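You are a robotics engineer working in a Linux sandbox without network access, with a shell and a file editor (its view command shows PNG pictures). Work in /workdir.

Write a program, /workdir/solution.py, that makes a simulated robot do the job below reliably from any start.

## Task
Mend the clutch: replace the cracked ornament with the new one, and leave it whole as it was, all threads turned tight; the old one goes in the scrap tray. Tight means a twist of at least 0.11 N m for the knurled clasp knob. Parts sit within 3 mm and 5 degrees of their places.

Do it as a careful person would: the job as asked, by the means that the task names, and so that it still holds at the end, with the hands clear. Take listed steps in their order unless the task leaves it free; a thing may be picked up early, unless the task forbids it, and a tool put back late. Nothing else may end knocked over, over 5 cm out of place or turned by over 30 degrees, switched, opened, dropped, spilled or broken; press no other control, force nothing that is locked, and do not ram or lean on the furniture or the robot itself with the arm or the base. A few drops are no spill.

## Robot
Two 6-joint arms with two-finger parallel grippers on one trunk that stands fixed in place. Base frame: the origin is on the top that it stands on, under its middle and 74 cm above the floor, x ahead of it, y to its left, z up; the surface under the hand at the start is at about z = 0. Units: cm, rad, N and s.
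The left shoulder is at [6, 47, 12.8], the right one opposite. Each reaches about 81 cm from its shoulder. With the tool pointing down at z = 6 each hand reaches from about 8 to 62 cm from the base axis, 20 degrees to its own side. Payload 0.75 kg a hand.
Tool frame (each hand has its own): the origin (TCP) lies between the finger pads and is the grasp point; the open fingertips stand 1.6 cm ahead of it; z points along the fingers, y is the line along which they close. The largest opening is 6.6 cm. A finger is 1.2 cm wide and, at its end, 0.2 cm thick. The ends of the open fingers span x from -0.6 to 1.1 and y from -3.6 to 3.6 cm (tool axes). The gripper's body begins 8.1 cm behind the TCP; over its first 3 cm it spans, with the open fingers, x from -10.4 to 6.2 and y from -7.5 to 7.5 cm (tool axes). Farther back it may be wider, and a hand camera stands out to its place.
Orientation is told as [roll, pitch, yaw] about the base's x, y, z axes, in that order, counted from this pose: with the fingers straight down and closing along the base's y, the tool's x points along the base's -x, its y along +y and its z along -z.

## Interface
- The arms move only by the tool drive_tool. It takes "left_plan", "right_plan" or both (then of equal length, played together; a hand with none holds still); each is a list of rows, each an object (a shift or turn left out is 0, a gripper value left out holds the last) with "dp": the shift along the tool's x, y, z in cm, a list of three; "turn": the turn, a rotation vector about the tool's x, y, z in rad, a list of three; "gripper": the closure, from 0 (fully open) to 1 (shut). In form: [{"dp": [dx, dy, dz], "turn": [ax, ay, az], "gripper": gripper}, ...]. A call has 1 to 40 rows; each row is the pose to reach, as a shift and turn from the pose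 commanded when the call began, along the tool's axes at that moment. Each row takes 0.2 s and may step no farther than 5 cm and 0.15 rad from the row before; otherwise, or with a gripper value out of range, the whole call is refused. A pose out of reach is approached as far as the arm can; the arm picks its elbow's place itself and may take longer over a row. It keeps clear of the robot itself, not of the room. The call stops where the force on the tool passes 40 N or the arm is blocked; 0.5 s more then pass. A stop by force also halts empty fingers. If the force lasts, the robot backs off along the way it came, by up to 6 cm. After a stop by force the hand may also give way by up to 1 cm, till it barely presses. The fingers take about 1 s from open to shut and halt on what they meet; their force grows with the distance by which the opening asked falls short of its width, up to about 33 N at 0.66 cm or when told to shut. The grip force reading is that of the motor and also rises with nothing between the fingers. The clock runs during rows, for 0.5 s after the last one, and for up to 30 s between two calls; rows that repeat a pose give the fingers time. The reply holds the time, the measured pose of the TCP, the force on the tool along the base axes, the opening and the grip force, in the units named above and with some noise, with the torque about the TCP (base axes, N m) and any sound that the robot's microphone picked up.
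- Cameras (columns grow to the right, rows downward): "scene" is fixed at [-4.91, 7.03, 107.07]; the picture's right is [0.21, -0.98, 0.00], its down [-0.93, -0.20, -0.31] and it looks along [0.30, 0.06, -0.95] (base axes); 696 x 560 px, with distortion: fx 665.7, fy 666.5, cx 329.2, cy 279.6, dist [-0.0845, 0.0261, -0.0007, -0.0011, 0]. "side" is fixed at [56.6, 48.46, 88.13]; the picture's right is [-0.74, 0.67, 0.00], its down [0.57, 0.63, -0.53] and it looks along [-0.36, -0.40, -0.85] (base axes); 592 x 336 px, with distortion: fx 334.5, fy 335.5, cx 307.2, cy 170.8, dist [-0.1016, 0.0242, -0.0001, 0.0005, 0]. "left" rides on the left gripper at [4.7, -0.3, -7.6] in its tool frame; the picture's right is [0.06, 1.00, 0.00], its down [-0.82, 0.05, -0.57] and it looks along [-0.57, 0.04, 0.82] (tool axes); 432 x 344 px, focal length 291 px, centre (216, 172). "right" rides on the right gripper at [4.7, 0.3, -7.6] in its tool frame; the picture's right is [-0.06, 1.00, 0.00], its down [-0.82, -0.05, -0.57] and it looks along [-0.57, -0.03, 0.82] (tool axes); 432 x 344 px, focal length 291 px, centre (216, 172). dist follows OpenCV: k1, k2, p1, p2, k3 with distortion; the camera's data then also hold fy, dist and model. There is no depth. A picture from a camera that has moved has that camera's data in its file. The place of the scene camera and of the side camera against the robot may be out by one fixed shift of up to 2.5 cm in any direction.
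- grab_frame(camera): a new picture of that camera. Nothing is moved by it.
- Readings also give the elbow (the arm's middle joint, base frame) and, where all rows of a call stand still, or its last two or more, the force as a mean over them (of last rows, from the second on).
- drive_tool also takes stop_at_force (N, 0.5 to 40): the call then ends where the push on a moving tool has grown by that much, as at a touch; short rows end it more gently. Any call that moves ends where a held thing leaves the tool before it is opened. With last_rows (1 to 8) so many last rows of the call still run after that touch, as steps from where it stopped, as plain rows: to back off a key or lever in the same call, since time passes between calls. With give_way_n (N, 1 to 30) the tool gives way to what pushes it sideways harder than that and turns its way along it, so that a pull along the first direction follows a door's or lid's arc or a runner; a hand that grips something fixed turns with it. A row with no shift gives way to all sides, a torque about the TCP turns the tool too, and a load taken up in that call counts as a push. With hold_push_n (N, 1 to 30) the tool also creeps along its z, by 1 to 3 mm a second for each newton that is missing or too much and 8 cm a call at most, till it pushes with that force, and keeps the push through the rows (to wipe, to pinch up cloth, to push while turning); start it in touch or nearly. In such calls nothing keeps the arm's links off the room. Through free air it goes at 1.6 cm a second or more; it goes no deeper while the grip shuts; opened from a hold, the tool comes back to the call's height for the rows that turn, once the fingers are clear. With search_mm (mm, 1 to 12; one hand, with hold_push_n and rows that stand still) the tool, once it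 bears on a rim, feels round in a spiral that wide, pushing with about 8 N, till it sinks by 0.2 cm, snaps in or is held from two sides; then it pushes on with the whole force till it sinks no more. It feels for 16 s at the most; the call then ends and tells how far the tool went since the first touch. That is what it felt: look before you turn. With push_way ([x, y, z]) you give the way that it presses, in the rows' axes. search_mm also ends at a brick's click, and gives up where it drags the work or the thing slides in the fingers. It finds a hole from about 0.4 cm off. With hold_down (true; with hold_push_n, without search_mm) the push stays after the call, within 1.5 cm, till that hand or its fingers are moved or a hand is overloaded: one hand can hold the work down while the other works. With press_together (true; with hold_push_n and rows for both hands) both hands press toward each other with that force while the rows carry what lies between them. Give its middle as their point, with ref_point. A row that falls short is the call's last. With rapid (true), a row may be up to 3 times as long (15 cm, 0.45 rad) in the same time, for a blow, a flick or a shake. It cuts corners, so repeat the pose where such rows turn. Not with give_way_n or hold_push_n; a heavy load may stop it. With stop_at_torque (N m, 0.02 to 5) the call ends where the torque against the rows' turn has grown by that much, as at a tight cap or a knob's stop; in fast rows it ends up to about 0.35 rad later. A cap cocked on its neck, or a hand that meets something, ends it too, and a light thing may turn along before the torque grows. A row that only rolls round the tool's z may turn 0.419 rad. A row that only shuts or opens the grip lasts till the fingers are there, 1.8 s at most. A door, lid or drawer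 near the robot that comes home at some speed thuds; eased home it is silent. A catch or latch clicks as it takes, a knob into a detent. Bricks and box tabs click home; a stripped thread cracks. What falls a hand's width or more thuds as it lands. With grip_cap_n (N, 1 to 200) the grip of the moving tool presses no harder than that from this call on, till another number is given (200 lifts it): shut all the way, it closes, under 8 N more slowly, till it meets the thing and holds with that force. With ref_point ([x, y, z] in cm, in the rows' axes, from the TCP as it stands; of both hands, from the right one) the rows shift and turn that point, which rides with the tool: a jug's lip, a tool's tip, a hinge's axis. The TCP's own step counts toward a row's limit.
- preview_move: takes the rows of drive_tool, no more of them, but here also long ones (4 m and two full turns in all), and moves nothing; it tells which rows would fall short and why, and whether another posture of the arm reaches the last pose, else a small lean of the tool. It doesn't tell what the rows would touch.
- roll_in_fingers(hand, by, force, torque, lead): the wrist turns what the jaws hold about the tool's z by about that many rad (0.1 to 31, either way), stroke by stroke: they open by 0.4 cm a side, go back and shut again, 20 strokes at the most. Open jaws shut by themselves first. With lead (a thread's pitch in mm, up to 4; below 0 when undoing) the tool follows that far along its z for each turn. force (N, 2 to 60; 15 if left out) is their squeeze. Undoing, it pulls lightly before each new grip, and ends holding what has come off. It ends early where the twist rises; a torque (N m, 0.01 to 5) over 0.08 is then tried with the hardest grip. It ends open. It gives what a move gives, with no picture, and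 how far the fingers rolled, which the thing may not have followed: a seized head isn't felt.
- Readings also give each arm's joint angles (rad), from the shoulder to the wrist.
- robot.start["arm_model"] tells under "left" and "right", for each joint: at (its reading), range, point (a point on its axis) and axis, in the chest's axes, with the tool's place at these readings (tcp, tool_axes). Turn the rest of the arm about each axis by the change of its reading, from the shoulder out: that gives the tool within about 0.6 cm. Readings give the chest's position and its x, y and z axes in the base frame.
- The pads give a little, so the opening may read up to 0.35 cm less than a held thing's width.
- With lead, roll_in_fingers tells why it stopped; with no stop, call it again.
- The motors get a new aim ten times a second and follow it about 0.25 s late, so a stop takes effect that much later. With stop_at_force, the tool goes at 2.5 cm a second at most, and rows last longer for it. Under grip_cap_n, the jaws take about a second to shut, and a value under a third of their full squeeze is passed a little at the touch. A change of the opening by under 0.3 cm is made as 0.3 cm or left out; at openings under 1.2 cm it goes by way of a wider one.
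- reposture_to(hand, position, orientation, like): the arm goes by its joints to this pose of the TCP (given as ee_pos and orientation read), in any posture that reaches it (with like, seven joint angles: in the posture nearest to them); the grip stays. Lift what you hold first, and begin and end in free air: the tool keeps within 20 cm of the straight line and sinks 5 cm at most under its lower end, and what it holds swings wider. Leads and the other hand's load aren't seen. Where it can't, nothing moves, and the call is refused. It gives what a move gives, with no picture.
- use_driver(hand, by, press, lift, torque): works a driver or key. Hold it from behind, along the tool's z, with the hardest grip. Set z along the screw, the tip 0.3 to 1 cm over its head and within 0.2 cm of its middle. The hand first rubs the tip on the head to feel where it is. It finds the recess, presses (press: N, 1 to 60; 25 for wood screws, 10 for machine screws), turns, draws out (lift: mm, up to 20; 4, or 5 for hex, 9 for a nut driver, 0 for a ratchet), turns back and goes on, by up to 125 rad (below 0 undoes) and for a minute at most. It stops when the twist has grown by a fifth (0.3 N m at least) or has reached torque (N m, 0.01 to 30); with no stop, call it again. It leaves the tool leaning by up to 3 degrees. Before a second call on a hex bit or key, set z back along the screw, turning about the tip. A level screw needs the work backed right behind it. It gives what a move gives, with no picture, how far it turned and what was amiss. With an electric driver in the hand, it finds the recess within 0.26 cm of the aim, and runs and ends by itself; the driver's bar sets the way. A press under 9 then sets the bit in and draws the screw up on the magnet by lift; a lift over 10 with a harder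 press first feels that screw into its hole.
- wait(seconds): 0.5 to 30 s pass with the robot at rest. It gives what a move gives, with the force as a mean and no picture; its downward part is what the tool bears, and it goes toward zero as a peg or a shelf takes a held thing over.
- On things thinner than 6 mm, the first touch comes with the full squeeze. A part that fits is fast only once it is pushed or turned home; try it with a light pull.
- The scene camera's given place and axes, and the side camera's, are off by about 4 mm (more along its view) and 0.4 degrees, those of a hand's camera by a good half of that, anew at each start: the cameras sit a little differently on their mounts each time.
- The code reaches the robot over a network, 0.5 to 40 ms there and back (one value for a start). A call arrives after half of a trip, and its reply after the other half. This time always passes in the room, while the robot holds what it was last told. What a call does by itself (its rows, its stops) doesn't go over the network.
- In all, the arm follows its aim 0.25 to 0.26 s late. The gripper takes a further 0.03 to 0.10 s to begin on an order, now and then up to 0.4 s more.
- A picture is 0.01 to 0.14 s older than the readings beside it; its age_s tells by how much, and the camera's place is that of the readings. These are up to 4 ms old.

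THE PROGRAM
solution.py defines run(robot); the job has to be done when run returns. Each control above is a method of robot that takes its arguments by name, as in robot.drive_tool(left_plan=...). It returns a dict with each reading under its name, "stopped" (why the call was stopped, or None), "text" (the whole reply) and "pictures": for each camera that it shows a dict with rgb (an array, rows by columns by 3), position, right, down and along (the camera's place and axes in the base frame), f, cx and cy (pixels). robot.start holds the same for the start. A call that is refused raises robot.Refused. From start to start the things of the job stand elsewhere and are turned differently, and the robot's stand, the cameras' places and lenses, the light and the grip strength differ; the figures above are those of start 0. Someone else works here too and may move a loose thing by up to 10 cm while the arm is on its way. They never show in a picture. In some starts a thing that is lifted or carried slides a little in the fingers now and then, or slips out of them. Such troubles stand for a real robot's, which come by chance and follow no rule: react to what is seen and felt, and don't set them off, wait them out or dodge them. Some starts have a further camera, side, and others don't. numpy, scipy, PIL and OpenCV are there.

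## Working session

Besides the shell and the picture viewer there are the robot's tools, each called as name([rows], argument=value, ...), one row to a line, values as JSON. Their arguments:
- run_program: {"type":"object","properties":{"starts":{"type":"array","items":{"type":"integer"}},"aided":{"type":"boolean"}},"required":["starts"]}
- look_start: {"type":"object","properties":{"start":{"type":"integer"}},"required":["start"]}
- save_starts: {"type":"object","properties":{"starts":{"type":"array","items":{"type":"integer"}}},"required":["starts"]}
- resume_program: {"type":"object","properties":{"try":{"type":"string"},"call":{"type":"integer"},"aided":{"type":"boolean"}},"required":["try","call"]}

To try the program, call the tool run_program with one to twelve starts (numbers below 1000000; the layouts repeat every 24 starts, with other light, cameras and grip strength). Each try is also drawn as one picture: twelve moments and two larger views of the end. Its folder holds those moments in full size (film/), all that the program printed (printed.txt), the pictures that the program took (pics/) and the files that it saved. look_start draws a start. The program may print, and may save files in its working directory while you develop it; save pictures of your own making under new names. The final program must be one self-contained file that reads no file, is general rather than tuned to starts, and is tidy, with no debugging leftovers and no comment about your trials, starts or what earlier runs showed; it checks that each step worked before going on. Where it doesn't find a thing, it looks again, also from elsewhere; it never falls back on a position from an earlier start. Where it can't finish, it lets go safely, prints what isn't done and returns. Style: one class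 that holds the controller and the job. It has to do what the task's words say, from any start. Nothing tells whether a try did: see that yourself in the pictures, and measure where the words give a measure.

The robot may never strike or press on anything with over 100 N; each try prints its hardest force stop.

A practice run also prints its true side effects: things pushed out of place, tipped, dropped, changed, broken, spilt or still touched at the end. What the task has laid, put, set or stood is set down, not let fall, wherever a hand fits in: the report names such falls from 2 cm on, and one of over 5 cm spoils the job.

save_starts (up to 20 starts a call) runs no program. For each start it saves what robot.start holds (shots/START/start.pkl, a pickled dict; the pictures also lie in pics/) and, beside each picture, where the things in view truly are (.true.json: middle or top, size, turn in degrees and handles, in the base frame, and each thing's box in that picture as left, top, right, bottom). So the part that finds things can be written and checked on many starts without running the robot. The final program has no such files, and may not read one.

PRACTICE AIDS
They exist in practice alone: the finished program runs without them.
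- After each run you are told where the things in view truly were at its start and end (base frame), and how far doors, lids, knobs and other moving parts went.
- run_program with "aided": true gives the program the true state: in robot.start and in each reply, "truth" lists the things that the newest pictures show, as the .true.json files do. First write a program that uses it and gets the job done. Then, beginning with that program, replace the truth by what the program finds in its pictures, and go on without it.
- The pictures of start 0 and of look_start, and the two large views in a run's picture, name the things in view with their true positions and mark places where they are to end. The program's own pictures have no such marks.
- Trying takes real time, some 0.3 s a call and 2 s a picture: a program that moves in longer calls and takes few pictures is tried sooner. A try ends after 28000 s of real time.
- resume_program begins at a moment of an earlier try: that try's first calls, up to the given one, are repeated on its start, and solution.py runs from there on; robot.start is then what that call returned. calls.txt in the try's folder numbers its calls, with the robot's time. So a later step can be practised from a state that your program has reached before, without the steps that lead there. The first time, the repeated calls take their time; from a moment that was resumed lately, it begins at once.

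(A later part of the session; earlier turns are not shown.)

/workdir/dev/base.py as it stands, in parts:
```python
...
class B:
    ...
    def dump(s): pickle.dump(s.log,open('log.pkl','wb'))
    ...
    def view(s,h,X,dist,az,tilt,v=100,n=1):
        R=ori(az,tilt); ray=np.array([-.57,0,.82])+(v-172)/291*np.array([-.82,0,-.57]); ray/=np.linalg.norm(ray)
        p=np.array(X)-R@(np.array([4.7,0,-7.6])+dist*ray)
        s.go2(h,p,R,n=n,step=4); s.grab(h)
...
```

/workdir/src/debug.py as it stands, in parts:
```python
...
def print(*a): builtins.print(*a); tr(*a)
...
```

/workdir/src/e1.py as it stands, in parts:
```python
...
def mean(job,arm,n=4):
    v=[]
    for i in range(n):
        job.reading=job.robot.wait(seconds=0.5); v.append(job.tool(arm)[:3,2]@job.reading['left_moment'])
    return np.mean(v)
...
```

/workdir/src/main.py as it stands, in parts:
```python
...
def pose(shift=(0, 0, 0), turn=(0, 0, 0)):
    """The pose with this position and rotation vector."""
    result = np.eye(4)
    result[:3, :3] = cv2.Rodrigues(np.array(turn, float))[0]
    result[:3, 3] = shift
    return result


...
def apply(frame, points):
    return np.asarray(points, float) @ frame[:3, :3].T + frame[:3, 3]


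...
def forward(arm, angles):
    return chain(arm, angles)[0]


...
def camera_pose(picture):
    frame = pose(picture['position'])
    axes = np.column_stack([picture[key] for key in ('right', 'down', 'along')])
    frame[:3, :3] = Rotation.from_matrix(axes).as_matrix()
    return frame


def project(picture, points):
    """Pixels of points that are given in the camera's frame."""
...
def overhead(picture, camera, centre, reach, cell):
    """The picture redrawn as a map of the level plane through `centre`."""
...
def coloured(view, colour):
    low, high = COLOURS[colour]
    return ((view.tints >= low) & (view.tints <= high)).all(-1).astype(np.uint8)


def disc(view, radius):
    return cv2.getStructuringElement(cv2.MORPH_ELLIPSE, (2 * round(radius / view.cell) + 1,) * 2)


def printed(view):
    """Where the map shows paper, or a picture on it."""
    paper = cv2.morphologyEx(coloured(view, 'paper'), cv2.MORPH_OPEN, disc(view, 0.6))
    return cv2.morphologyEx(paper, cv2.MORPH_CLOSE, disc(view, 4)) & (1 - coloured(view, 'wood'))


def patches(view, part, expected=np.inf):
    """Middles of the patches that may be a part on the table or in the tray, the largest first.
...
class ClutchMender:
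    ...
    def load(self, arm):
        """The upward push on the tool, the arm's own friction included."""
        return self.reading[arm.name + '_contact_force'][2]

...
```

View /tmp/m.png

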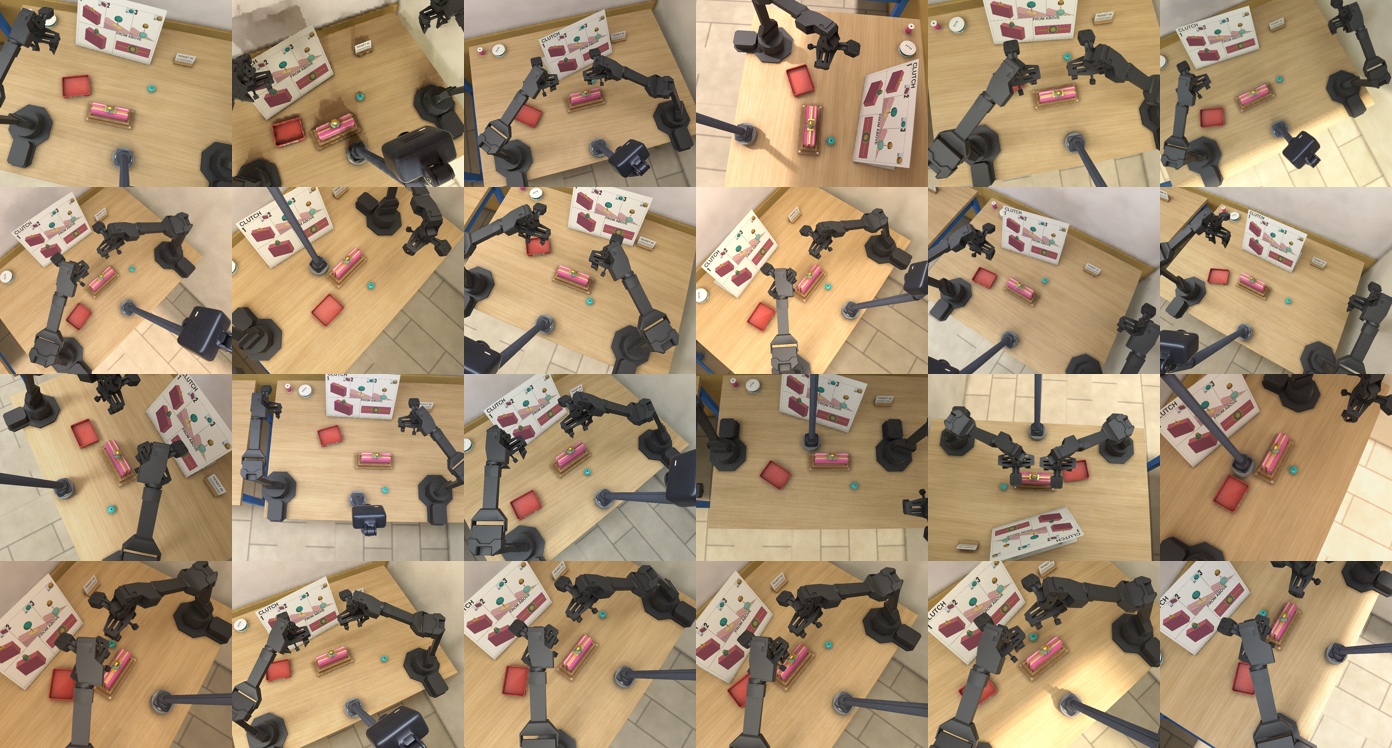

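```bash
cd /workdir/dev; cat > k1.py <<'E'
"""dataset: views of loose parts on the table or in the tray, with truth"""
import sys,pickle,glob,warnings; warnings.simplefilter('ignore')
sys.path.insert(0,'/workdir/src')
from main import *
out=[]
for d in sorted(glob.glob('/workdir/runs/034_*')+glob.glob('/workdir/runs/033_*')+glob.glob('/workdir/runs/031_*')+glob.glob('/workdir/runs/029_*')+glob.glob('/workdir/runs/028_*')):
    L=pickle.load(open(d+'/log.pkl','rb')); job=pickle.load(open(d+'/job.pkl','rb')); arms={a.name:a for a in job['arms']}
    log=[e for e in L if e[0]!='state']; last=log[0][2]; cnt=0
    cl=next(t for n,k,r in log for t in r.get('truth',[]) if t['name']=='box clutch' and 'centre' in t)['centre']
    for i,(n,k,r) in enumerate(log):
        if 'left_ee_pos' in r: last=r
        if n!='grab_frame': continue
        cam=k['camera']; p=r['pictures'][cam]; T={t['name']:t for t in r.get('truth',[]) if 'centre' in t}
        T={k:np.array(v['centre']) for k,v in T.items() if k in ('ornament','cracked ornament','knurled clasp knob') and -1<v['centre'][2]<1.6}
        if not T: continue
        if cam in arms:
            a=arms[cam]
            if a.clutch is None: continue
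            C=forward(a,np.array(last[cam+'_joint angles'])[a.joints]*a.signs+a.offsets)@a.mount; off=a.clutch[:3,3]-(cl[0],cl[1],12.1)
            if C[2,3]<12: continue
        else: C=pose(job['skew'])@camera_pose(p); off=(job['clutch'][:3,3]-(cl[0],cl[1],12.1))*(1,1,0)
        out.append(dict(run=d.split('/')[-1],i=i,cam=cam,p=p,C=C,T={k:v+off for k,v in T.items()},off=off))
pickle.dump(out,open('/tmp/parts.pkl','wb')); print(len(out))
E
python3 k1.py; cat > k2.py <<'E'
import sys,pickle,warnings; warnings.simplefilter('ignore')
sys.path.insert(0,'/workdir/src')
from main import *
np.set_printoptions(precision=2,suppress=True,linewidth=170)
D=pickle.load(open('/tmp/parts.pkl','rb')); R=[]
for e in D:
    for name in ('ornament','cracked ornament'):
        if name not in e['T']: continue
        c=e['T'][name]; u=project(e['p'],apply(inv(e['C']),c))
        if not ((u>15)&(u<np.array(e['p']['rgb'].shape[1::-1])-15)).all(): continue
        v=overhead(e['p'],e['C'],c,14,0.15); t=v.tints
        m=((t[...,0]>0.15)&(t[...,1]>0)&(t[...,2]>-1.2)&(norm(v.points-c,axis=-1)<4)).astype(np.uint8)
        paper=coloured(v,'paper'); m&=1-paper
        if m.sum()*0.15**2<5: continue
        q=t[m>0]; R.append((name,e['cam'] in('left','right'),e['run'],e['i'],*np.median(q,0),np.percentile(q[:,0],80),(q[:,0]>0.63).mean()))
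pickle.dump(R,open('/tmp/R.pkl','wb'))
for name in ('ornament','cracked ornament'):
    for hand in (False,True):
        A=np.array([r[4:] for r in R if r[0]==name and r[1]==hand]); print(name,'hand' if hand else 'fixed',len(A))
        for j,l in enumerate(('g/r','b/g','bright','g/r p80','share')): print('   ',l,np.percentile(A[:,j],[0,1,5,50,95,99,100]))
E
python3 k2.py
```

```text
2281
ornament fixed 286
    g/r [0.55 0.66 0.69 0.81 0.88 0.91 0.91]
    b/g [0.13 0.14 0.2  0.23 0.25 0.26 0.26]
    bright [-0.49 -0.48 -0.31 -0.22 -0.14 -0.11 -0.11]
    g/r p80 [0.86 0.87 0.89 1.08 1.17 1.18 1.19]
    share [0.43 0.52 0.57 0.65 0.73 0.76 0.76]
ornament hand 531
    g/r [0.15 0.17 0.39 0.82 1.06 1.1  1.14]
    b/g [0.14 0.18 0.21 0.24 0.28 0.3  0.31]
    bright [-1.06 -0.93 -0.65 -0.19 -0.08  0.02  0.13]
    g/r p80 [0.16 0.18 0.42 1.13 1.23 1.26 1.29]
    share [0.   0.   0.11 0.68 0.81 0.85 0.87]
cracked ornament fixed 108
    g/r [0.33 0.34 0.34 0.37 0.39 0.4  0.4 ]
    b/g [0.22 0.22 0.23 0.25 0.26 0.27 0.27]
    bright [-0.28 -0.28 -0.28 -0.19 -0.14 -0.06  0.32]
    g/r p80 [0.36 0.36 0.38 0.39 0.41 0.44 0.44]
    share [0. 0. 0. 0. 0. 0. 0.]
cracked ornament hand 208
    g/r [0.15 0.16 0.17 0.34 0.4  0.42 0.42]
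    b/g [0.19 0.21 0.21 0.24 0.27 0.28 0.4 ]
    bright [-1.12 -1.09 -0.65 -0.22 -0.07  0.12  0.89]
    g/r p80 [0.16 0.16 0.19 0.38 0.42 0.43 0.46]
    share [0. 0. 0. 0. 0. 0. 0.]
```

```bash
cd /workdir/dev; cat > k3.py <<'E'
"""features of all colour patches, labelled by truth"""
import sys,pickle,warnings; warnings.simplefilter('ignore')
sys.path.insert(0,'/workdir/src')
from main import *
from multiprocessing import Pool
D=pickle.load(open('/tmp/parts.pkl','rb'))
P={'ornament':('turquoise',3.6),'cracked ornament':('teal',3.6),'knurled clasp knob':('gold',2.45)}
def work(j):
    e=D[j]; hand=e['cam'] in ('left','right'); C=e['C']
    if hand:
        c=C[:3,3]+C[:3,2]*(1-C[2,3])/min(C[2,2],-0.3); view=overhead(e['p'],C,(*c[:2],1+e['off'][2]),26,0.15)
    else: view=overhead(e['p'],C,(25,0,1),48,0.15)
    paper,wood,red,pink,tq=(coloured(view,k) for k in ('paper','wood','red','pink','turquoise')); pr=printed(view); rows=[]
    for name,(colour,width) in P.items():
        mask=cv2.morphologyEx(coloured(view,colour),cv2.MORPH_CLOSE,disc(view,0.6))
        count,labels,stats,cen=cv2.connectedComponentsWithStats(mask); sizes=stats[:,4]*(view.cell/width)**2
        for l in range(1,count):
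            if not 0.12<sizes[l]<4: continue
            cx,cy=cen[l].round().astype(int); s=np.s_[max(cy-40,0):cy+41,max(cx-40,0):cx+41]
            mid=view.points[cy,cx]; rad=norm(view.points[s]-mid,axis=-1)/width; ins,ar=rad<0.4,abs(rad-1)<0.3
            true=[k for k,v in e['T'].items() if norm((v-mid)[:2])<2.2]
            rows.append(dict(j=j,name=name,hand=hand,true=true[0] if true else None,mid=mid,size=sizes[l],fill=mask[s][ins].mean(),paper=paper[s][ar].mean(),wood=wood[s][ar].mean(),red=red[s][ar].mean(),pink=pink[s][ar].mean(),tq=tq[s][ins].mean(),pr=pr[s][ar].mean(),slant=norm((mid-C[:3,3])[:2])/C[2,3]))
    return rows
if __name__=='__main__':
    J=[j for j,e in enumerate(D) if e['C'][2,3]>13 and (e['cam'] in('scene','side') or j%2==0 or e['run'][:3]=='034')]
    with Pool(2) as p: R=sum(p.map(work,J,20),[])
    pickle.dump((J,R),open('/tmp/patches.pkl','wb')); print(len(J),len(R))
E
time python3 k3.py; cat > k4.py <<'E'
import sys,pickle,collections
sys.path.insert(0,'/workdir/src')
from main import *
np.set_printoptions(precision=2,suppress=True,linewidth=170)
D=pickle.load(open('/tmp/parts.pkl','rb')); J,R=pickle.load(open('/tmp/patches.pkl','rb'))
def old(r): return 0.3<r['size']<1.6 and r['fill']>0.6 and r['paper']<0.2 and r['wood']+r['red']>0.3
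def why(r): return 'size' if not 0.3<r['size']<1.6 else 'fill' if r['fill']<=0.6 else 'paper' if r['paper']>=0.2 else 'ground'
for name in ('ornament','cracked ornament','knurled clasp knob'):
    for hand in (False,True):
        A=[r for r in R if r['name']==name and r['hand']==hand]
        tp=[r for r in A if r['true']==name]; fp=[r for r in A if r['true']!=name and old(r)]
        print(name,'hand' if hand else 'fixed','true',len(tp),'missed',collections.Counter(why(r) for r in tp if not old(r)),'false',len(fp),collections.Counter(r['true'] for r in fp))
E
python3 k4.py
```

```text
1522 8342
ornament fixed true 282 missed Counter() false 12 Counter({None: 12})
ornament hand true 359 missed Counter({'size': 28, 'fill': 5, 'ground': 3}) false 7 Counter({None: 7})
cracked ornament fixed true 109 missed Counter({'paper': 27}) false 54 Counter({None: 54})
cracked ornament hand true 136 missed Counter({'paper': 21, 'size': 5, 'ground': 2, 'fill': 1}) false 74 Counter({'ornament': 58, None: 16})
knurled clasp knob fixed true 133 missed Counter() false 100 Counter({None: 100})
knurled clasp knob hand true 286 missed Counter({'size': 23, 'fill': 14, 'ground': 2, 'paper': 1}) false 20 Counter({None: 20})
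real	1m40.490s
user	3m9.207s
sys	0m3.869s
```

```bash
cd /workdir/dev; cat > k5.py <<'E'
exec(open('k4.py').read().split("for name in")[0])
def tile(r,s=110):
    e=D[r['j']]; u=project(e['p'],apply(inv(e['C']),r['mid'])); h=int(e['p']['f']*5/norm(r['mid']-e['C'][:3,3]))
    im=cv2.getRectSubPix(e['p']['rgb'],(2*h,2*h),tuple(map(float,u))); im=cv2.resize(im,(s,s))[...,::-1].copy()
    for k,t in enumerate((f"{e['run'][1:3]}:{e['run'][9:]}@{e['i']}",f"{r['mid'][0]:.0f},{r['mid'][1]:.0f} s{r['size']:.1f}")): cv2.putText(im,t,(1,10+k*95),0,0.38,(255,0,0),1)
    return im
def sheet(groups,n=12):
    rows=[]
    for g in groups:
        seen={}
        for r in g: seen.setdefault((D[r['j']]['run'],tuple((r['mid'][:2]/6).round())),r)
        g=list(seen.values()); g=g[::max(1,len(g)//n)][:n]
        rows.append(np.hstack([tile(r) for r in g]+[np.zeros((110,110,3),np.uint8)]*(n-len(g))))
    cv2.imwrite('/tmp/m.png',np.vstack(rows))
if __name__=='__main__':
    N=('ornament','cracked ornament','knurled clasp knob')
    sheet([[r for r in R if r['name']==n and r['true'] is None and old(r)] for n in N]+[[r for r in R if r['name']==n and r['true']==n and not old(r)] for n in N])
E
python3 k5.py
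```

```text
(no output)
```

View /tmp/m.png

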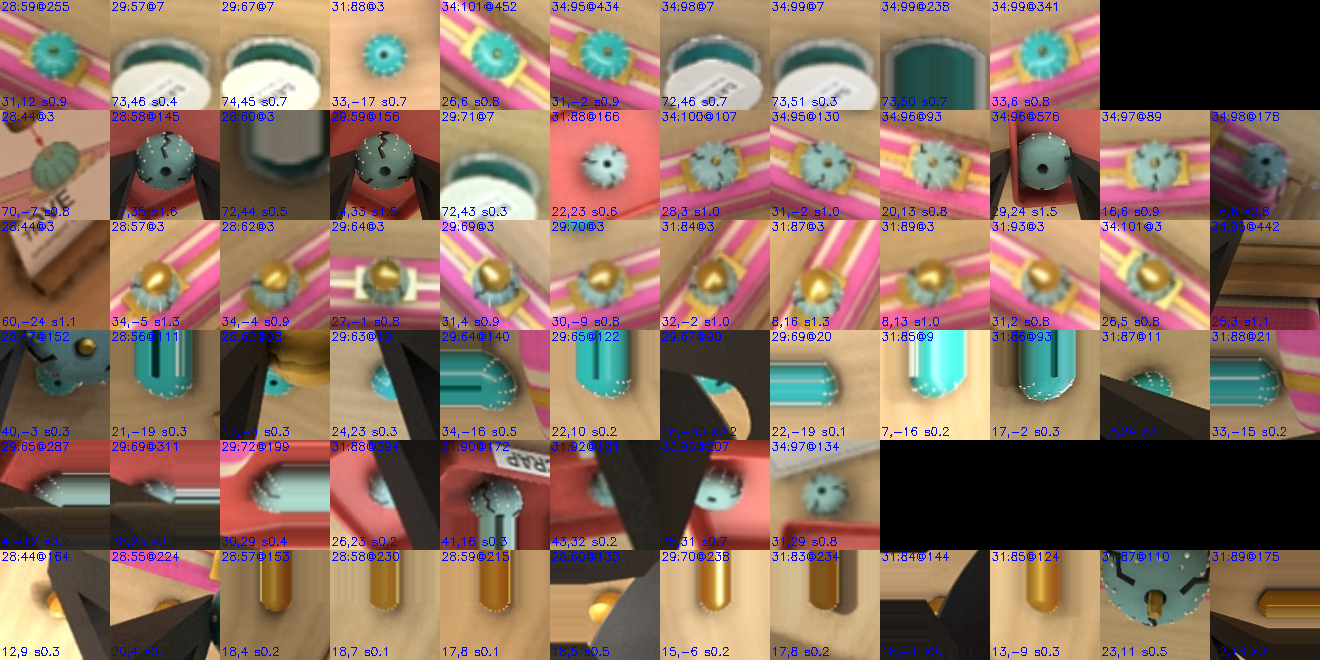

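```bash
cd /workdir; ls; ls src dev; wc -l src/*.py; sed -n 1,420p src/main.py
```

```text
__pycache__
dev
pics
runs
shots
solution.py
src
start0
dev:
K.pkl
K2.pkl
V.pkl
V2.pkl
V3.pkl
W.pkl
ba.py
ba2.py
ba3.py
base.py
c1.py
c2.py
col.py
common.py
f1.py
fing.py
fitgeo.py
g0.png
g1.png
g1.py
g2.png
g2.py
g3.png
geo.py
h.png
h1.py
hy.py
j1.py
k1.py
k2.py
k3.py
k4.py
k5.py
kin.py
l.png
lg.py
s1.py
s10.py
s11.py
s12.py
s2.py
s3.py
s4.py
s5.py
s6.py
s7.py
s8.py
s9.py
sheet.py
stones.py
stones2.py
stones3.py
t1.py
t2.py
t3.py
t4.py
t_br.py
t_mask.py
t_stones.py
t_survey.py
tr.sh
v1.py

src:
a_prims.py
debug.py
e0.py
e1.py
e2.py
e3.py
e4.py
e5.py
e6.py
main.py
main_v1.py
main_v2.py
main_v3.py
main_v4.py
main_v5.py
main_v6.py
main_v7.py
main_v8.py
mk.sh
   121 src/a_prims.py
    84 src/debug.py
     3 src/e0.py
    20 src/e1.py
    12 src/e2.py
     6 src/e3.py
    34 src/e4.py
    17 src/e5.py
    26 src/e6.py
  1440 src/main.py
   953 src/main_v1.py
  1016 src/main_v2.py
  1299 src/main_v3.py
  1314 src/main_v4.py
  1390 src/main_v5.py
  1411 src/main_v6.py
  1437 src/main_v7.py
  1437 src/main_v8.py
 12020 total
"""Replace the cracked ornament on a box clutch and screw its clasp knob back on.

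Units are cm, rad and N; poses are 4 x 4 matrices. The joint readings are only roughly true, so
each arm is calibrated on pictures of the clutch and then steered by what its own camera sees.
"""
from itertools import cycle, product
from types import SimpleNamespace

import cv2
import numpy as np
from numpy.linalg import inv, norm, solve
from scipy.linalg import block_diag
from scipy.ndimage import map_coordinates, maximum_filter
from scipy.spatial import KDTree
from scipy.spatial.transform import Rotation

# The clutch, in its own frame: x along it, z up its stud, the origin on the plate at the stud's foot.
PLATE_HEIGHT, PLATE_X, PLATE_Y = 12.1, 2.452, 1.326
HALF_LENGTH, HALF_WIDTH, TOP, FILLET = 8.426, 2.365, -0.52, 0.738
TOP_STRIPES = ((-1.015, 0.345), (1.261, 1.837))
SIDE_STRIPES = ((-1.839, 1), (-3.122, -1), (-6.792, 1))
STUD_LENGTH, THREAD_LENGTH, PITCH = 2.7, 0.5, 0.08
THREAD_ANGLE = 2 * np.pi * THREAD_LENGTH / PITCH
TIGHT, AMPLY_TIGHT = 0.15, 0.22
TRAY_HALF, TRAY_FLOOR, TRAY_RIM = (7.0, 5.5), 0.4, 2.5

# The loose parts are solids of revolution, 2 cm high: (radius, height) about their middles.
HALF_HEIGHT = 1.0
ORNAMENT_PROFILE = [(0.8, -1.0), (1.55, -0.9), (1.78, -0.7), (1.84, -0.5), (1.85, -0.21), (1.81, 0.13),
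                    (1.64, 0.44), (1.39, 0.7), (0.95, 0.87), (0.4, 0.96)]
STONE_RINGS = ((1.846, -0.623), (1.907, -0.223), (1.859, 0.137), (1.662, 0.441), (1.38, 0.695))
STONE_STEP = np.pi / 6
WAIST = (0, 0, -0.38)
KNOB_PROFILE = [(0.85, -1.03), (1.26, -0.85), (1.26, 0.09), (1.05, 0.38), (0.8, 0.6), (0.45, 0.77), (0.01, 0.83)]

# The gripper, in the tool frame: the outline of a shut finger as the camera sees it, and boxes round the hand.
FINGER = np.array([(0.955, 1.7, -0.1), (0.895, 0, 1.51), (-0.142, 0, 1.52), (-0.806, 0, -2.43),
                   (-1.4, 0, -6), (-1.4, 9, -6), (1, 9, -1.2), (1, 2.9, -1.2)])
HAND_BOXES = (((-0.6, -3.7, 0.0), (1.1, 3.7, 1.6)), ((-1.2, -5.5, -4.0), (1.5, 5.5, -1.5)),
              ((-3.0, -7.5, -12.0), (3.0, 7.5, -7.0)), ((-10.4, -2.8, -14.0), (6.2, 2.8, -8.1)))
FULL_OPENING = 6.6
TRAVEL_HEIGHT = 20.5
WRIST_ROLL = 2.6
JOINT_RANGES = np.array([(-3.05, 3.05), (-1.8, 1.22), (0.2, 3.1), (-1.25, 1.25), (0.3, 2.2), (-3.05, 3.05)])
LEANS = (0, 0.15, 0.3, 0.45, 0.6, -0.3)
LOWEST_LEANS = (-0.78, 0.95)

# Colours, as ranges of log(green / red), log(blue / green) and log(brightness), less those of the table.
TABLE_TINT = (-0.185, -0.32, 5.0)
COLOURS = {
    'pink': ((-2.0, 0.38, -1.3), (-0.32, 1.4, 1.2)),
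    'red': ((-2.0, -0.2, -1.6), (-0.37, 0.35, 1.2)),
    'turquoise': ((0.63, 0.02, -1.4), (3.0, 0.55, 1.2)),
    'teal': ((0.25, 0.02, -1.1), (0.63, 0.4, 1.2)),
    'gold': ((-0.47, -3.0, -1.3), (0.14, -0.3, 1.2)),
    'wood': ((-0.15, -0.2, -1.1), (0.15, 0.11, 1.2)),
    'paper': ((0.02, 0.13, -0.42), (0.25, 0.38, 1.2)),
}


# ---------------------------------------------------------------------------------- geometry

def pose(shift=(0, 0, 0), turn=(0, 0, 0)):
    """The pose with this position and rotation vector."""
    result = np.eye(4)
    result[:3, :3] = cv2.Rodrigues(np.array(turn, float))[0]
    result[:3, 3] = shift
    return result


def nudged(frame, change):
    """A pose after a shift and a turn along its own axes."""
    return frame @ pose(change[:3], change[3:])


def raised(frame, height):
    return pose((0, 0, height)) @ frame


def turn_of(frame):
    return Rotation.from_matrix(frame[:3, :3]).as_rotvec()


def apply(frame, points):
    return np.asarray(points, float) @ frame[:3, :3].T + frame[:3, 3]


def spread(shift, turn):
    """The covariance of a pose with these standard deviations."""
    return np.diag(np.r_[np.broadcast_to(shift, 3), np.broadcast_to(turn, 3)] ** 2)


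def hand_pose(point, yaw, lean, held=(0, 0, 0)):
    """The tool pose that has `held` at `point`, pointing down and by `lean` toward `yaw`."""
    return pose(point, (0, 0, yaw)) @ pose(turn=(0, np.pi - lean, 0)) @ pose(-np.array(held))


def box_distance(points, frame, half_size):
    """The signed distance of points from a box."""
    beyond = abs(apply(inv(frame), points)) - half_size
    return norm(np.maximum(beyond, 0), axis=-1) + np.minimum(beyond.max(-1), 0)


def chain(arm, angles):
    """The tool pose at these joint angles, and each joint's axis and a point on it."""
    frame, axes, points = arm.chest, [], []
    for axis, point, angle in zip(arm.axes, arm.points, angles - arm.zero):
        axes.append(frame[:3, :3] @ axis)
        points.append(apply(frame, point))
        step = pose(turn=axis * angle)
        step[:3, 3] = point - step[:3, :3] @ point
        frame = frame @ step
    return frame @ arm.tool, np.array(axes), np.array(points)


def forward(arm, angles):
    return chain(arm, angles)[0]


def inverse(arm, target, angles):
    """The joint angles near `angles` that bring the tool closest to the pose `target`."""
    for _ in range(20):
        frame, axes, points = chain(arm, angles)
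        miss = np.r_[(target - frame)[:3, 3] / 30, turn_of(target @ inv(frame))]
        if norm(miss) < 1e-5:
            break
        slope = np.hstack([np.cross(axes, frame[:3, 3] - points) / 30, axes])
        step = solve(slope @ slope.T + 1e-4 * np.eye(6), slope @ miss)
        angles = angles + step / max(1, 2 * abs(step).max())
    return angles


def bearing(arm, point):
    """The direction in which the arm reaches out to a point."""
    return np.arctan2(point[1] - arm.points[0][1], point[0] - arm.points[0][0])


def slack(arm, angles):
    """How far the joints stay from the ends of their useful ranges."""
    return ((angles - arm.offsets - JOINT_RANGES.T).T * (1, -1)).min()


def posture(arm, target):
    """Joint angles for the pose `target`, well clear of the arm's limits, or None."""
    waist = -bearing(arm, target[:3, 3])
    roll = np.angle(np.exp(1j * (np.arctan2(-target[0, 1], target[1, 1]) + waist)))
    angles = inverse(arm, target, np.array([waist, 0.2, 1.4, 0, 1.5, roll]))
    return angles if slack(arm, angles) > 0.15 and abs(forward(arm, angles) - target).max() < 0.01 else None


def line(arm, start, end, step):
    """Joint angles along a straight tool path, along which the last joint turns evenly."""
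    first, last = (forward(arm, np.r_[angles[:5], 0]) for angles in (start, end))
    shift, turn = (last - first)[:3, 3], turn_of(inv(first) @ last)
    count = int(max(norm(shift) / step, (norm(turn) + abs(end[5] - start[5])) / 0.13)) + 1
    path = []
    for share in np.arange(1, count) / count:
        guess = start + share * (end - start)
        angles = inverse(arm, pose(share * shift) @ first @ pose(turn=share * turn), np.r_[guess[:5], 0])
        path.append(angles + np.r_[np.zeros(5), guess[5]])
    return path + [end]


# ------------------------------------------------------------------------------------ vision

def camera_pose(picture):
    frame = pose(picture['position'])
    axes = np.column_stack([picture[key] for key in ('right', 'down', 'along')])
    frame[:3, :3] = Rotation.from_matrix(axes).as_matrix()
    return frame


def project(picture, points):
    """Pixels of points that are given in the camera's frame."""
    x, y = np.moveaxis(np.clip(points[..., :2] / np.maximum(points[..., 2:], 0.01), -1.4, 1.4), -1, 0)
    if 'dist' in picture:
        k1, k2, p1, p2, k3 = picture['dist']
        r2 = x * x + y * y
        gain = 1 + r2 * (k1 + r2 * (k2 + r2 * k3))
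        x, y = (x * gain + 2 * p1 * x * y + p2 * (r2 + 2 * x * x),
                y * gain + 2 * p2 * x * y + p1 * (r2 + 2 * y * y))
    return np.stack([picture['cx'] - 0.5 + picture['f'] * x,
                     picture['cy'] - 0.5 + picture.get('fy', picture['f']) * y], axis=-1)


def sample(image, pixels):
    return map_coordinates(image, [pixels[..., 1], pixels[..., 0]], order=1, mode='nearest')


def channels(picture):
    """Red, green and blue, lightly smoothed."""
    return np.moveaxis(cv2.GaussianBlur(picture['rgb'].astype(np.float32), (0, 0), 0.7), -1, 0)


def overhead(picture, camera, centre, reach, cell):
    """The picture redrawn as a map of the level plane through `centre`."""
    count = int(reach / cell)
    ticks = np.arange(-count, count + 1) * cell
    points = np.dstack(np.meshgrid(ticks, ticks, 0)) + centre
    pixels = project(picture, apply(inv(camera), points)).astype(np.float32)
    red, green, blue = (np.log(cv2.remap(channel, pixels, None, cv2.INTER_LINEAR) + 8)
                        for channel in channels(picture))
    tints = np.dstack([green - red, blue - green, np.max([red, green, blue], axis=0)]) - TABLE_TINT
    view = SimpleNamespace(points=points, tints=tints, cell=cell, eye=camera[:3, 3])
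    table = tints[coloured(view, 'wood') > 0]
    if len(table) > 1000:
        tints -= np.median(table, axis=0)
    return view


def coloured(view, colour):
    low, high = COLOURS[colour]
    return ((view.tints >= low) & (view.tints <= high)).all(-1).astype(np.uint8)


def disc(view, radius):
    return cv2.getStructuringElement(cv2.MORPH_ELLIPSE, (2 * round(radius / view.cell) + 1,) * 2)


def printed(view):
    """Where the map shows paper, or a picture on it."""
    paper = cv2.morphologyEx(coloured(view, 'paper'), cv2.MORPH_OPEN, disc(view, 0.6))
    return cv2.morphologyEx(paper, cv2.MORPH_CLOSE, disc(view, 4)) & (1 - coloured(view, 'wood'))


def patches(view, part, expected=np.inf):
    """Middles of the patches that may be a part on the table or in the tray, the largest first.

    A patch with the wrong surroundings is taken for a picture, unless the part is expected just there.
    """
    mask = cv2.morphologyEx(coloured(view, part.colour), cv2.MORPH_CLOSE, disc(view, 0.6))
    count, labels, stats, _ = cv2.connectedComponentsWithStats(mask)
    sizes, found = stats[:, cv2.CC_STAT_AREA] * (view.cell / part.width) ** 2, []
    paper, ground = coloured(view, 'paper'), coloured(view, 'wood') | coloured(view, 'red')
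    for label in sorted(range(1, count), key=lambda label: -sizes[label]):
        if 0.3 < sizes[label] < 1.6:
            middle = view.points[labels == label].mean(0)
            radius = norm(view.points - middle, axis=-1) / part.width
            inside, around = radius < 0.4, abs(radius - 1) < 0.3
            grounded = paper[around].mean() < 0.2 and ground[around].mean() > 0.3
            if mask[inside].mean() > 0.6 and (grounded or norm(middle - expected) < 2.5):
                found.append(middle)
    return np.reshape(found, (-1, 3))


def match(view, evidence, shape, reach, yaws):
    """The score and level pose at which the pattern `shape(x, y)` fits the map of evidence best."""
    count = int(reach / view.cell)
    x, y = np.meshgrid(*[np.arange(-count, count + 1) * view.cell] * 2)
    best = (-np.inf, None)
    for yaw in yaws:
        pattern = shape(x * np.cos(yaw) + y * np.sin(yaw), y * np.cos(yaw) - x * np.sin(yaw))
        scores = cv2.matchTemplate(evidence.astype(np.float32), pattern.astype(np.float32), cv2.TM_CCORR)
        _, score, _, (column, row) = cv2.minMaxLoc(scores / abs(pattern).sum())
        if score > best[0]:
            best = score, pose(view.points[row + count, column + count], (0, 0, yaw))
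    return best


def clutch_pattern(x, y):
    """The clutch from above: positive where it is pink, negative where it is not."""
    pink = (abs(x) < HALF_LENGTH) & (abs(y) < HALF_WIDTH) & ((abs(x) > PLATE_X) | (abs(y) > 1.9))
    for low, high in TOP_STRIPES:
        pink &= (y < low) | (y > high)
    return 2.0 * pink - ((abs(x) < HALF_LENGTH + 1.2) & (abs(y) < HALF_WIDTH + 0.5))


def tray_pattern(x, y):
    beyond = np.maximum(abs(x) - TRAY_HALF[0], abs(y) - TRAY_HALF[1])
    return 2.0 * (beyond < 0) - (beyond < 2)


def clutch_on(view, yaws=np.arange(0, 2 * np.pi, np.pi / 36), least=0.45):
    """The clutch's pose on a map at the height of its top, or None."""
    evidence = (2.0 * (coloured(view, 'pink') > printed(view)) - 1) * (view.tints[..., 2] > -0.9)
    score, frame = match(view, evidence, clutch_pattern, 10, yaws)
    return raised(frame, -TOP) if score > least else None


def tray_on(view):
    """The pose of the tray's floor on a map at the height of its rim, or None."""
    evidence = 1.0 * coloured(view, 'red') - coloured(view, 'wood')
    score, frame = match(view, evidence, tray_pattern, 11, np.arange(0, np.pi, np.pi / 24))
    return raised(frame, TRAY_FLOOR - TRAY_RIM) if score > 0.45 else None


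def edge(start, end, inward, count):
    """Points on a straight edge, as rows of [point, direction along it, direction inward]."""
    start, end = np.array(start, float), np.array(end, float)
    return np.array([[start + step * (end - start), end - start, inward]
                     for step in (np.arange(count) + 0.5) / count])


def grazing(centre, eye, side):
    """In a plane: the outward normal where a ray from `eye` grazes a fillet round `centre`."""
    way = np.subtract(eye, centre)
    angle = np.arctan2(way[1], way[0]) - side * np.arccos(min(FILLET / norm(way), 1))
    return np.array([np.cos(angle), np.sin(angle)])


def clutch_edges(eye):
    """The borders of the clutch's pink cloth as seen from `eye`, but for those its parts may hide."""
    rows = []
    for side in (-1, 1):
        for stripe in TOP_STRIPES:
            for y, way in zip(stripe, (-1, 1)):
                rows.append(edge((side * 2.9, y, TOP), (side * 7.5, y, TOP), (0, way, 0), 12))
        y, z = side * PLATE_Y, TOP * (side * eye[1] > PLATE_Y)
        rows.append(edge((-2.25, y, z), (2.25, y, z), (0, side, 0), 14))
        x, z = side * PLATE_X, TOP * (side * eye[0] > PLATE_X)
        rows.append(edge((x, 0.5, z), (x, 1.2, z), (side, 0, 0), 4))
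        if side * eye[1] < HALF_WIDTH - 0.3:
            centre = (side * (HALF_WIDTH - FILLET), TOP - FILLET)
            normal = grazing(centre, eye[1:], side)
            y, z = centre + FILLET * normal
            rows.append(edge((-7.6, y, z), (7.6, y, z), (0, *-normal), 30))
        if side * eye[0] < HALF_LENGTH - 0.3:
            centre = (side * (HALF_LENGTH - FILLET), TOP - FILLET)
            normal = grazing(centre, eye[::2], side)
            x, z = centre + FILLET * normal
            for low, high in ((-1.8, -1.2), (0.5, 1.2)):
                rows.append(edge((x, low, z), (x, high, z), (-normal[0], 0, -normal[1]), 4))
        if abs(eye[1]) > HALF_WIDTH + 2 and side * eye[0] < HALF_LENGTH - 1:
            near = np.sign(eye[1])
            centre = (side * (HALF_LENGTH - FILLET), near * (HALF_WIDTH - FILLET))
            normal = grazing(centre, eye[:2], side * near)
            x, y = centre + FILLET * normal
            rows.append(edge((x, y, -3.4), (x, y, -6.4), (*-normal, 0), 6))
    for z, way in SIDE_STRIPES[:2]:
        if -eye[1] - HALF_WIDTH > 0.15 * (eye[2] - z):
            rows.append(edge((-7.5, -HALF_WIDTH, z), (7.5, -HALF_WIDTH, z), (0, 0, way), 24))
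    rows = np.concatenate(rows)
    return rows[~hidden(rows[:, 0], eye, (0, 0, 1), (2.15, 2.15, 1.45))
                & ~hidden(rows[:, 0], eye, (0, 0, 3), (1.6, 1.6, 1.4))]


def hidden(points, eye, centre, radii):
    """Which points an ellipsoid hides from `eye`."""
    start, way = (points - centre) / radii, (eye - points) / radii
    share = np.clip(-(start * way).sum(1) / (way * way).sum(1), 0, 1)
    return norm(start + share[:, None] * way, axis=1) < 1


def circle(count):
    angles = np.linspace(0, 2 * np.pi, count, endpoint=False)
    return np.column_stack([np.cos(angles), np.sin(angles), 0 * angles])


def part_edges(part, eye):
    """The outline of a loose part as seen from `eye`, with the mouth of its bore if it has one."""
    ring = circle(96)
    points = np.concatenate([ring * radius + (0, 0, z) for radius, z in part.profile])
    rays = Rotation.align_vectors([(0, 0, 1)], [eye])[0].apply(eye - points)
    flat = (100 * rays[:, :2] / rays[:, 2:]).astype(np.float32)
    hull = cv2.convexHull(flat, returnPoints=False).ravel()
    hull = np.r_[hull, hull[0]]
    lengths = np.r_[0, np.cumsum(norm(np.diff(flat[hull], axis=0), axis=1))]
    steps = np.linspace(0, lengths[-1], 80, endpoint=False)
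    outline = np.column_stack([np.interp(steps, lengths, column) for column in points[hull].T])
    rows = [np.stack([outline, np.roll(outline, 1, 0) - np.roll(outline, -1, 0), -outline], axis=1)]
    if part.bore and abs(eye[2]) > 0.3 * norm(eye):
        mouth, end = circle(16), (0, 0, np.sign(eye[2]) * HALF_HEIGHT)
        rows.append(np.stack([mouth * part.bore + end, np.roll(mouth, 4, 0), mouth], axis=1))
    return np.concatenate(rows)


def hole_contrast(picture, frame):
    """How much darker than its rim the middle of the knob's underside looks, for this pose in the camera."""
    middles = np.concatenate([circle(12) * radius for radius in (0, 0.12, 0.24)]) - (0, 0, HALF_HEIGHT)
    inner, outer = (sample(channels(picture)[0], project(picture, apply(frame, middles[:, None] + circle(12) * radius)))
                    for radius in (0.1, 0.5))
    return (np.percentile(outer, 20, axis=1) / (inner.mean(1) + 5)).max()


def finger(side, opening):
    return (FINGER + (0, opening / 2, 0)) * (1, side, 1)


def finger_edges(_eye):
    """The outline of the two open fingertips."""
    rows = []
    for side in (-1, 1):
        outer, near, far, back = finger(side, FULL_OPENING)[:4]
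        rows += [edge(near, outer, (-1, 0, 0), 10), edge(near, far, (0, side, 0), 10),
                 edge(far, back, (1, 0, 0), 14)]
    return np.concatenate(rows)


def refine(misses, x, prior, width):
    """Parameters near x that make `misses(x)` small, outliers aside, and their covariance."""
    information, miss = inv(prior), misses(x)
    slope = np.column_stack([misses(x + step) - miss for step in np.eye(len(x)) * 1e-5]) / 1e-5
    for _ in range(4):
        weighted = slope.T / (1 + (4 * miss / width) ** 2) / (0.3 * width) ** 2
        curvature = information + weighted @ slope
        x = x - solve(curvature, information @ x + weighted @ miss)
        miss = misses(x)
    return SimpleNamespace(x=x, covariance=inv(curvature), miss=miss)


def fit_edges(picture, image, model, place, prior, widths, start=None, usable=None):
    """Fit the parameters x of `place(x)`, a thing's pose in the camera, to the edges in `image`.

    `model(eye)` lists the edges seen from a point, and `image` rises toward their inside. `prior`
    is the covariance of x about zero; `widths` are the search ranges in pixels, round by round.
    """
    fit = SimpleNamespace(x=np.zeros(len(prior)) if start is None else start)
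    for width in widths:
        frame = place(fit.x)
        points, along, inward = model(inv(frame)[:3, 3]).transpose(1, 0, 2)
        pixels, ahead, inside = (project(picture, apply(frame, points + 1e-3 * way)) for way in (0, along, inward))
        normals = (ahead - pixels)[:, ::-1] * (1, -1)
        normals *= (np.sign(((inside - pixels) * normals).sum(1)) / (norm(normals, axis=1) + 1e-12))[:, None]
        offsets = np.arange(-width - 1, width + 1.1, 0.5)
        profiles = sample(image, pixels[:, None] + offsets[:, None] * normals[:, None])
        slopes = profiles[:, 2:] - profiles[:, :-2]
        peaks = slopes[:, 1:-1].argmax(1) + 1
        before, peak, after = (slopes[np.arange(len(peaks)), peaks + k] for k in (-1, 0, 1))
        finer = 0.25 * (before - after) / np.minimum(before + after - 2 * peak, -1e-9)
        shifts = offsets[peaks + 1] + np.clip(finer, -0.5, 0.5)
```

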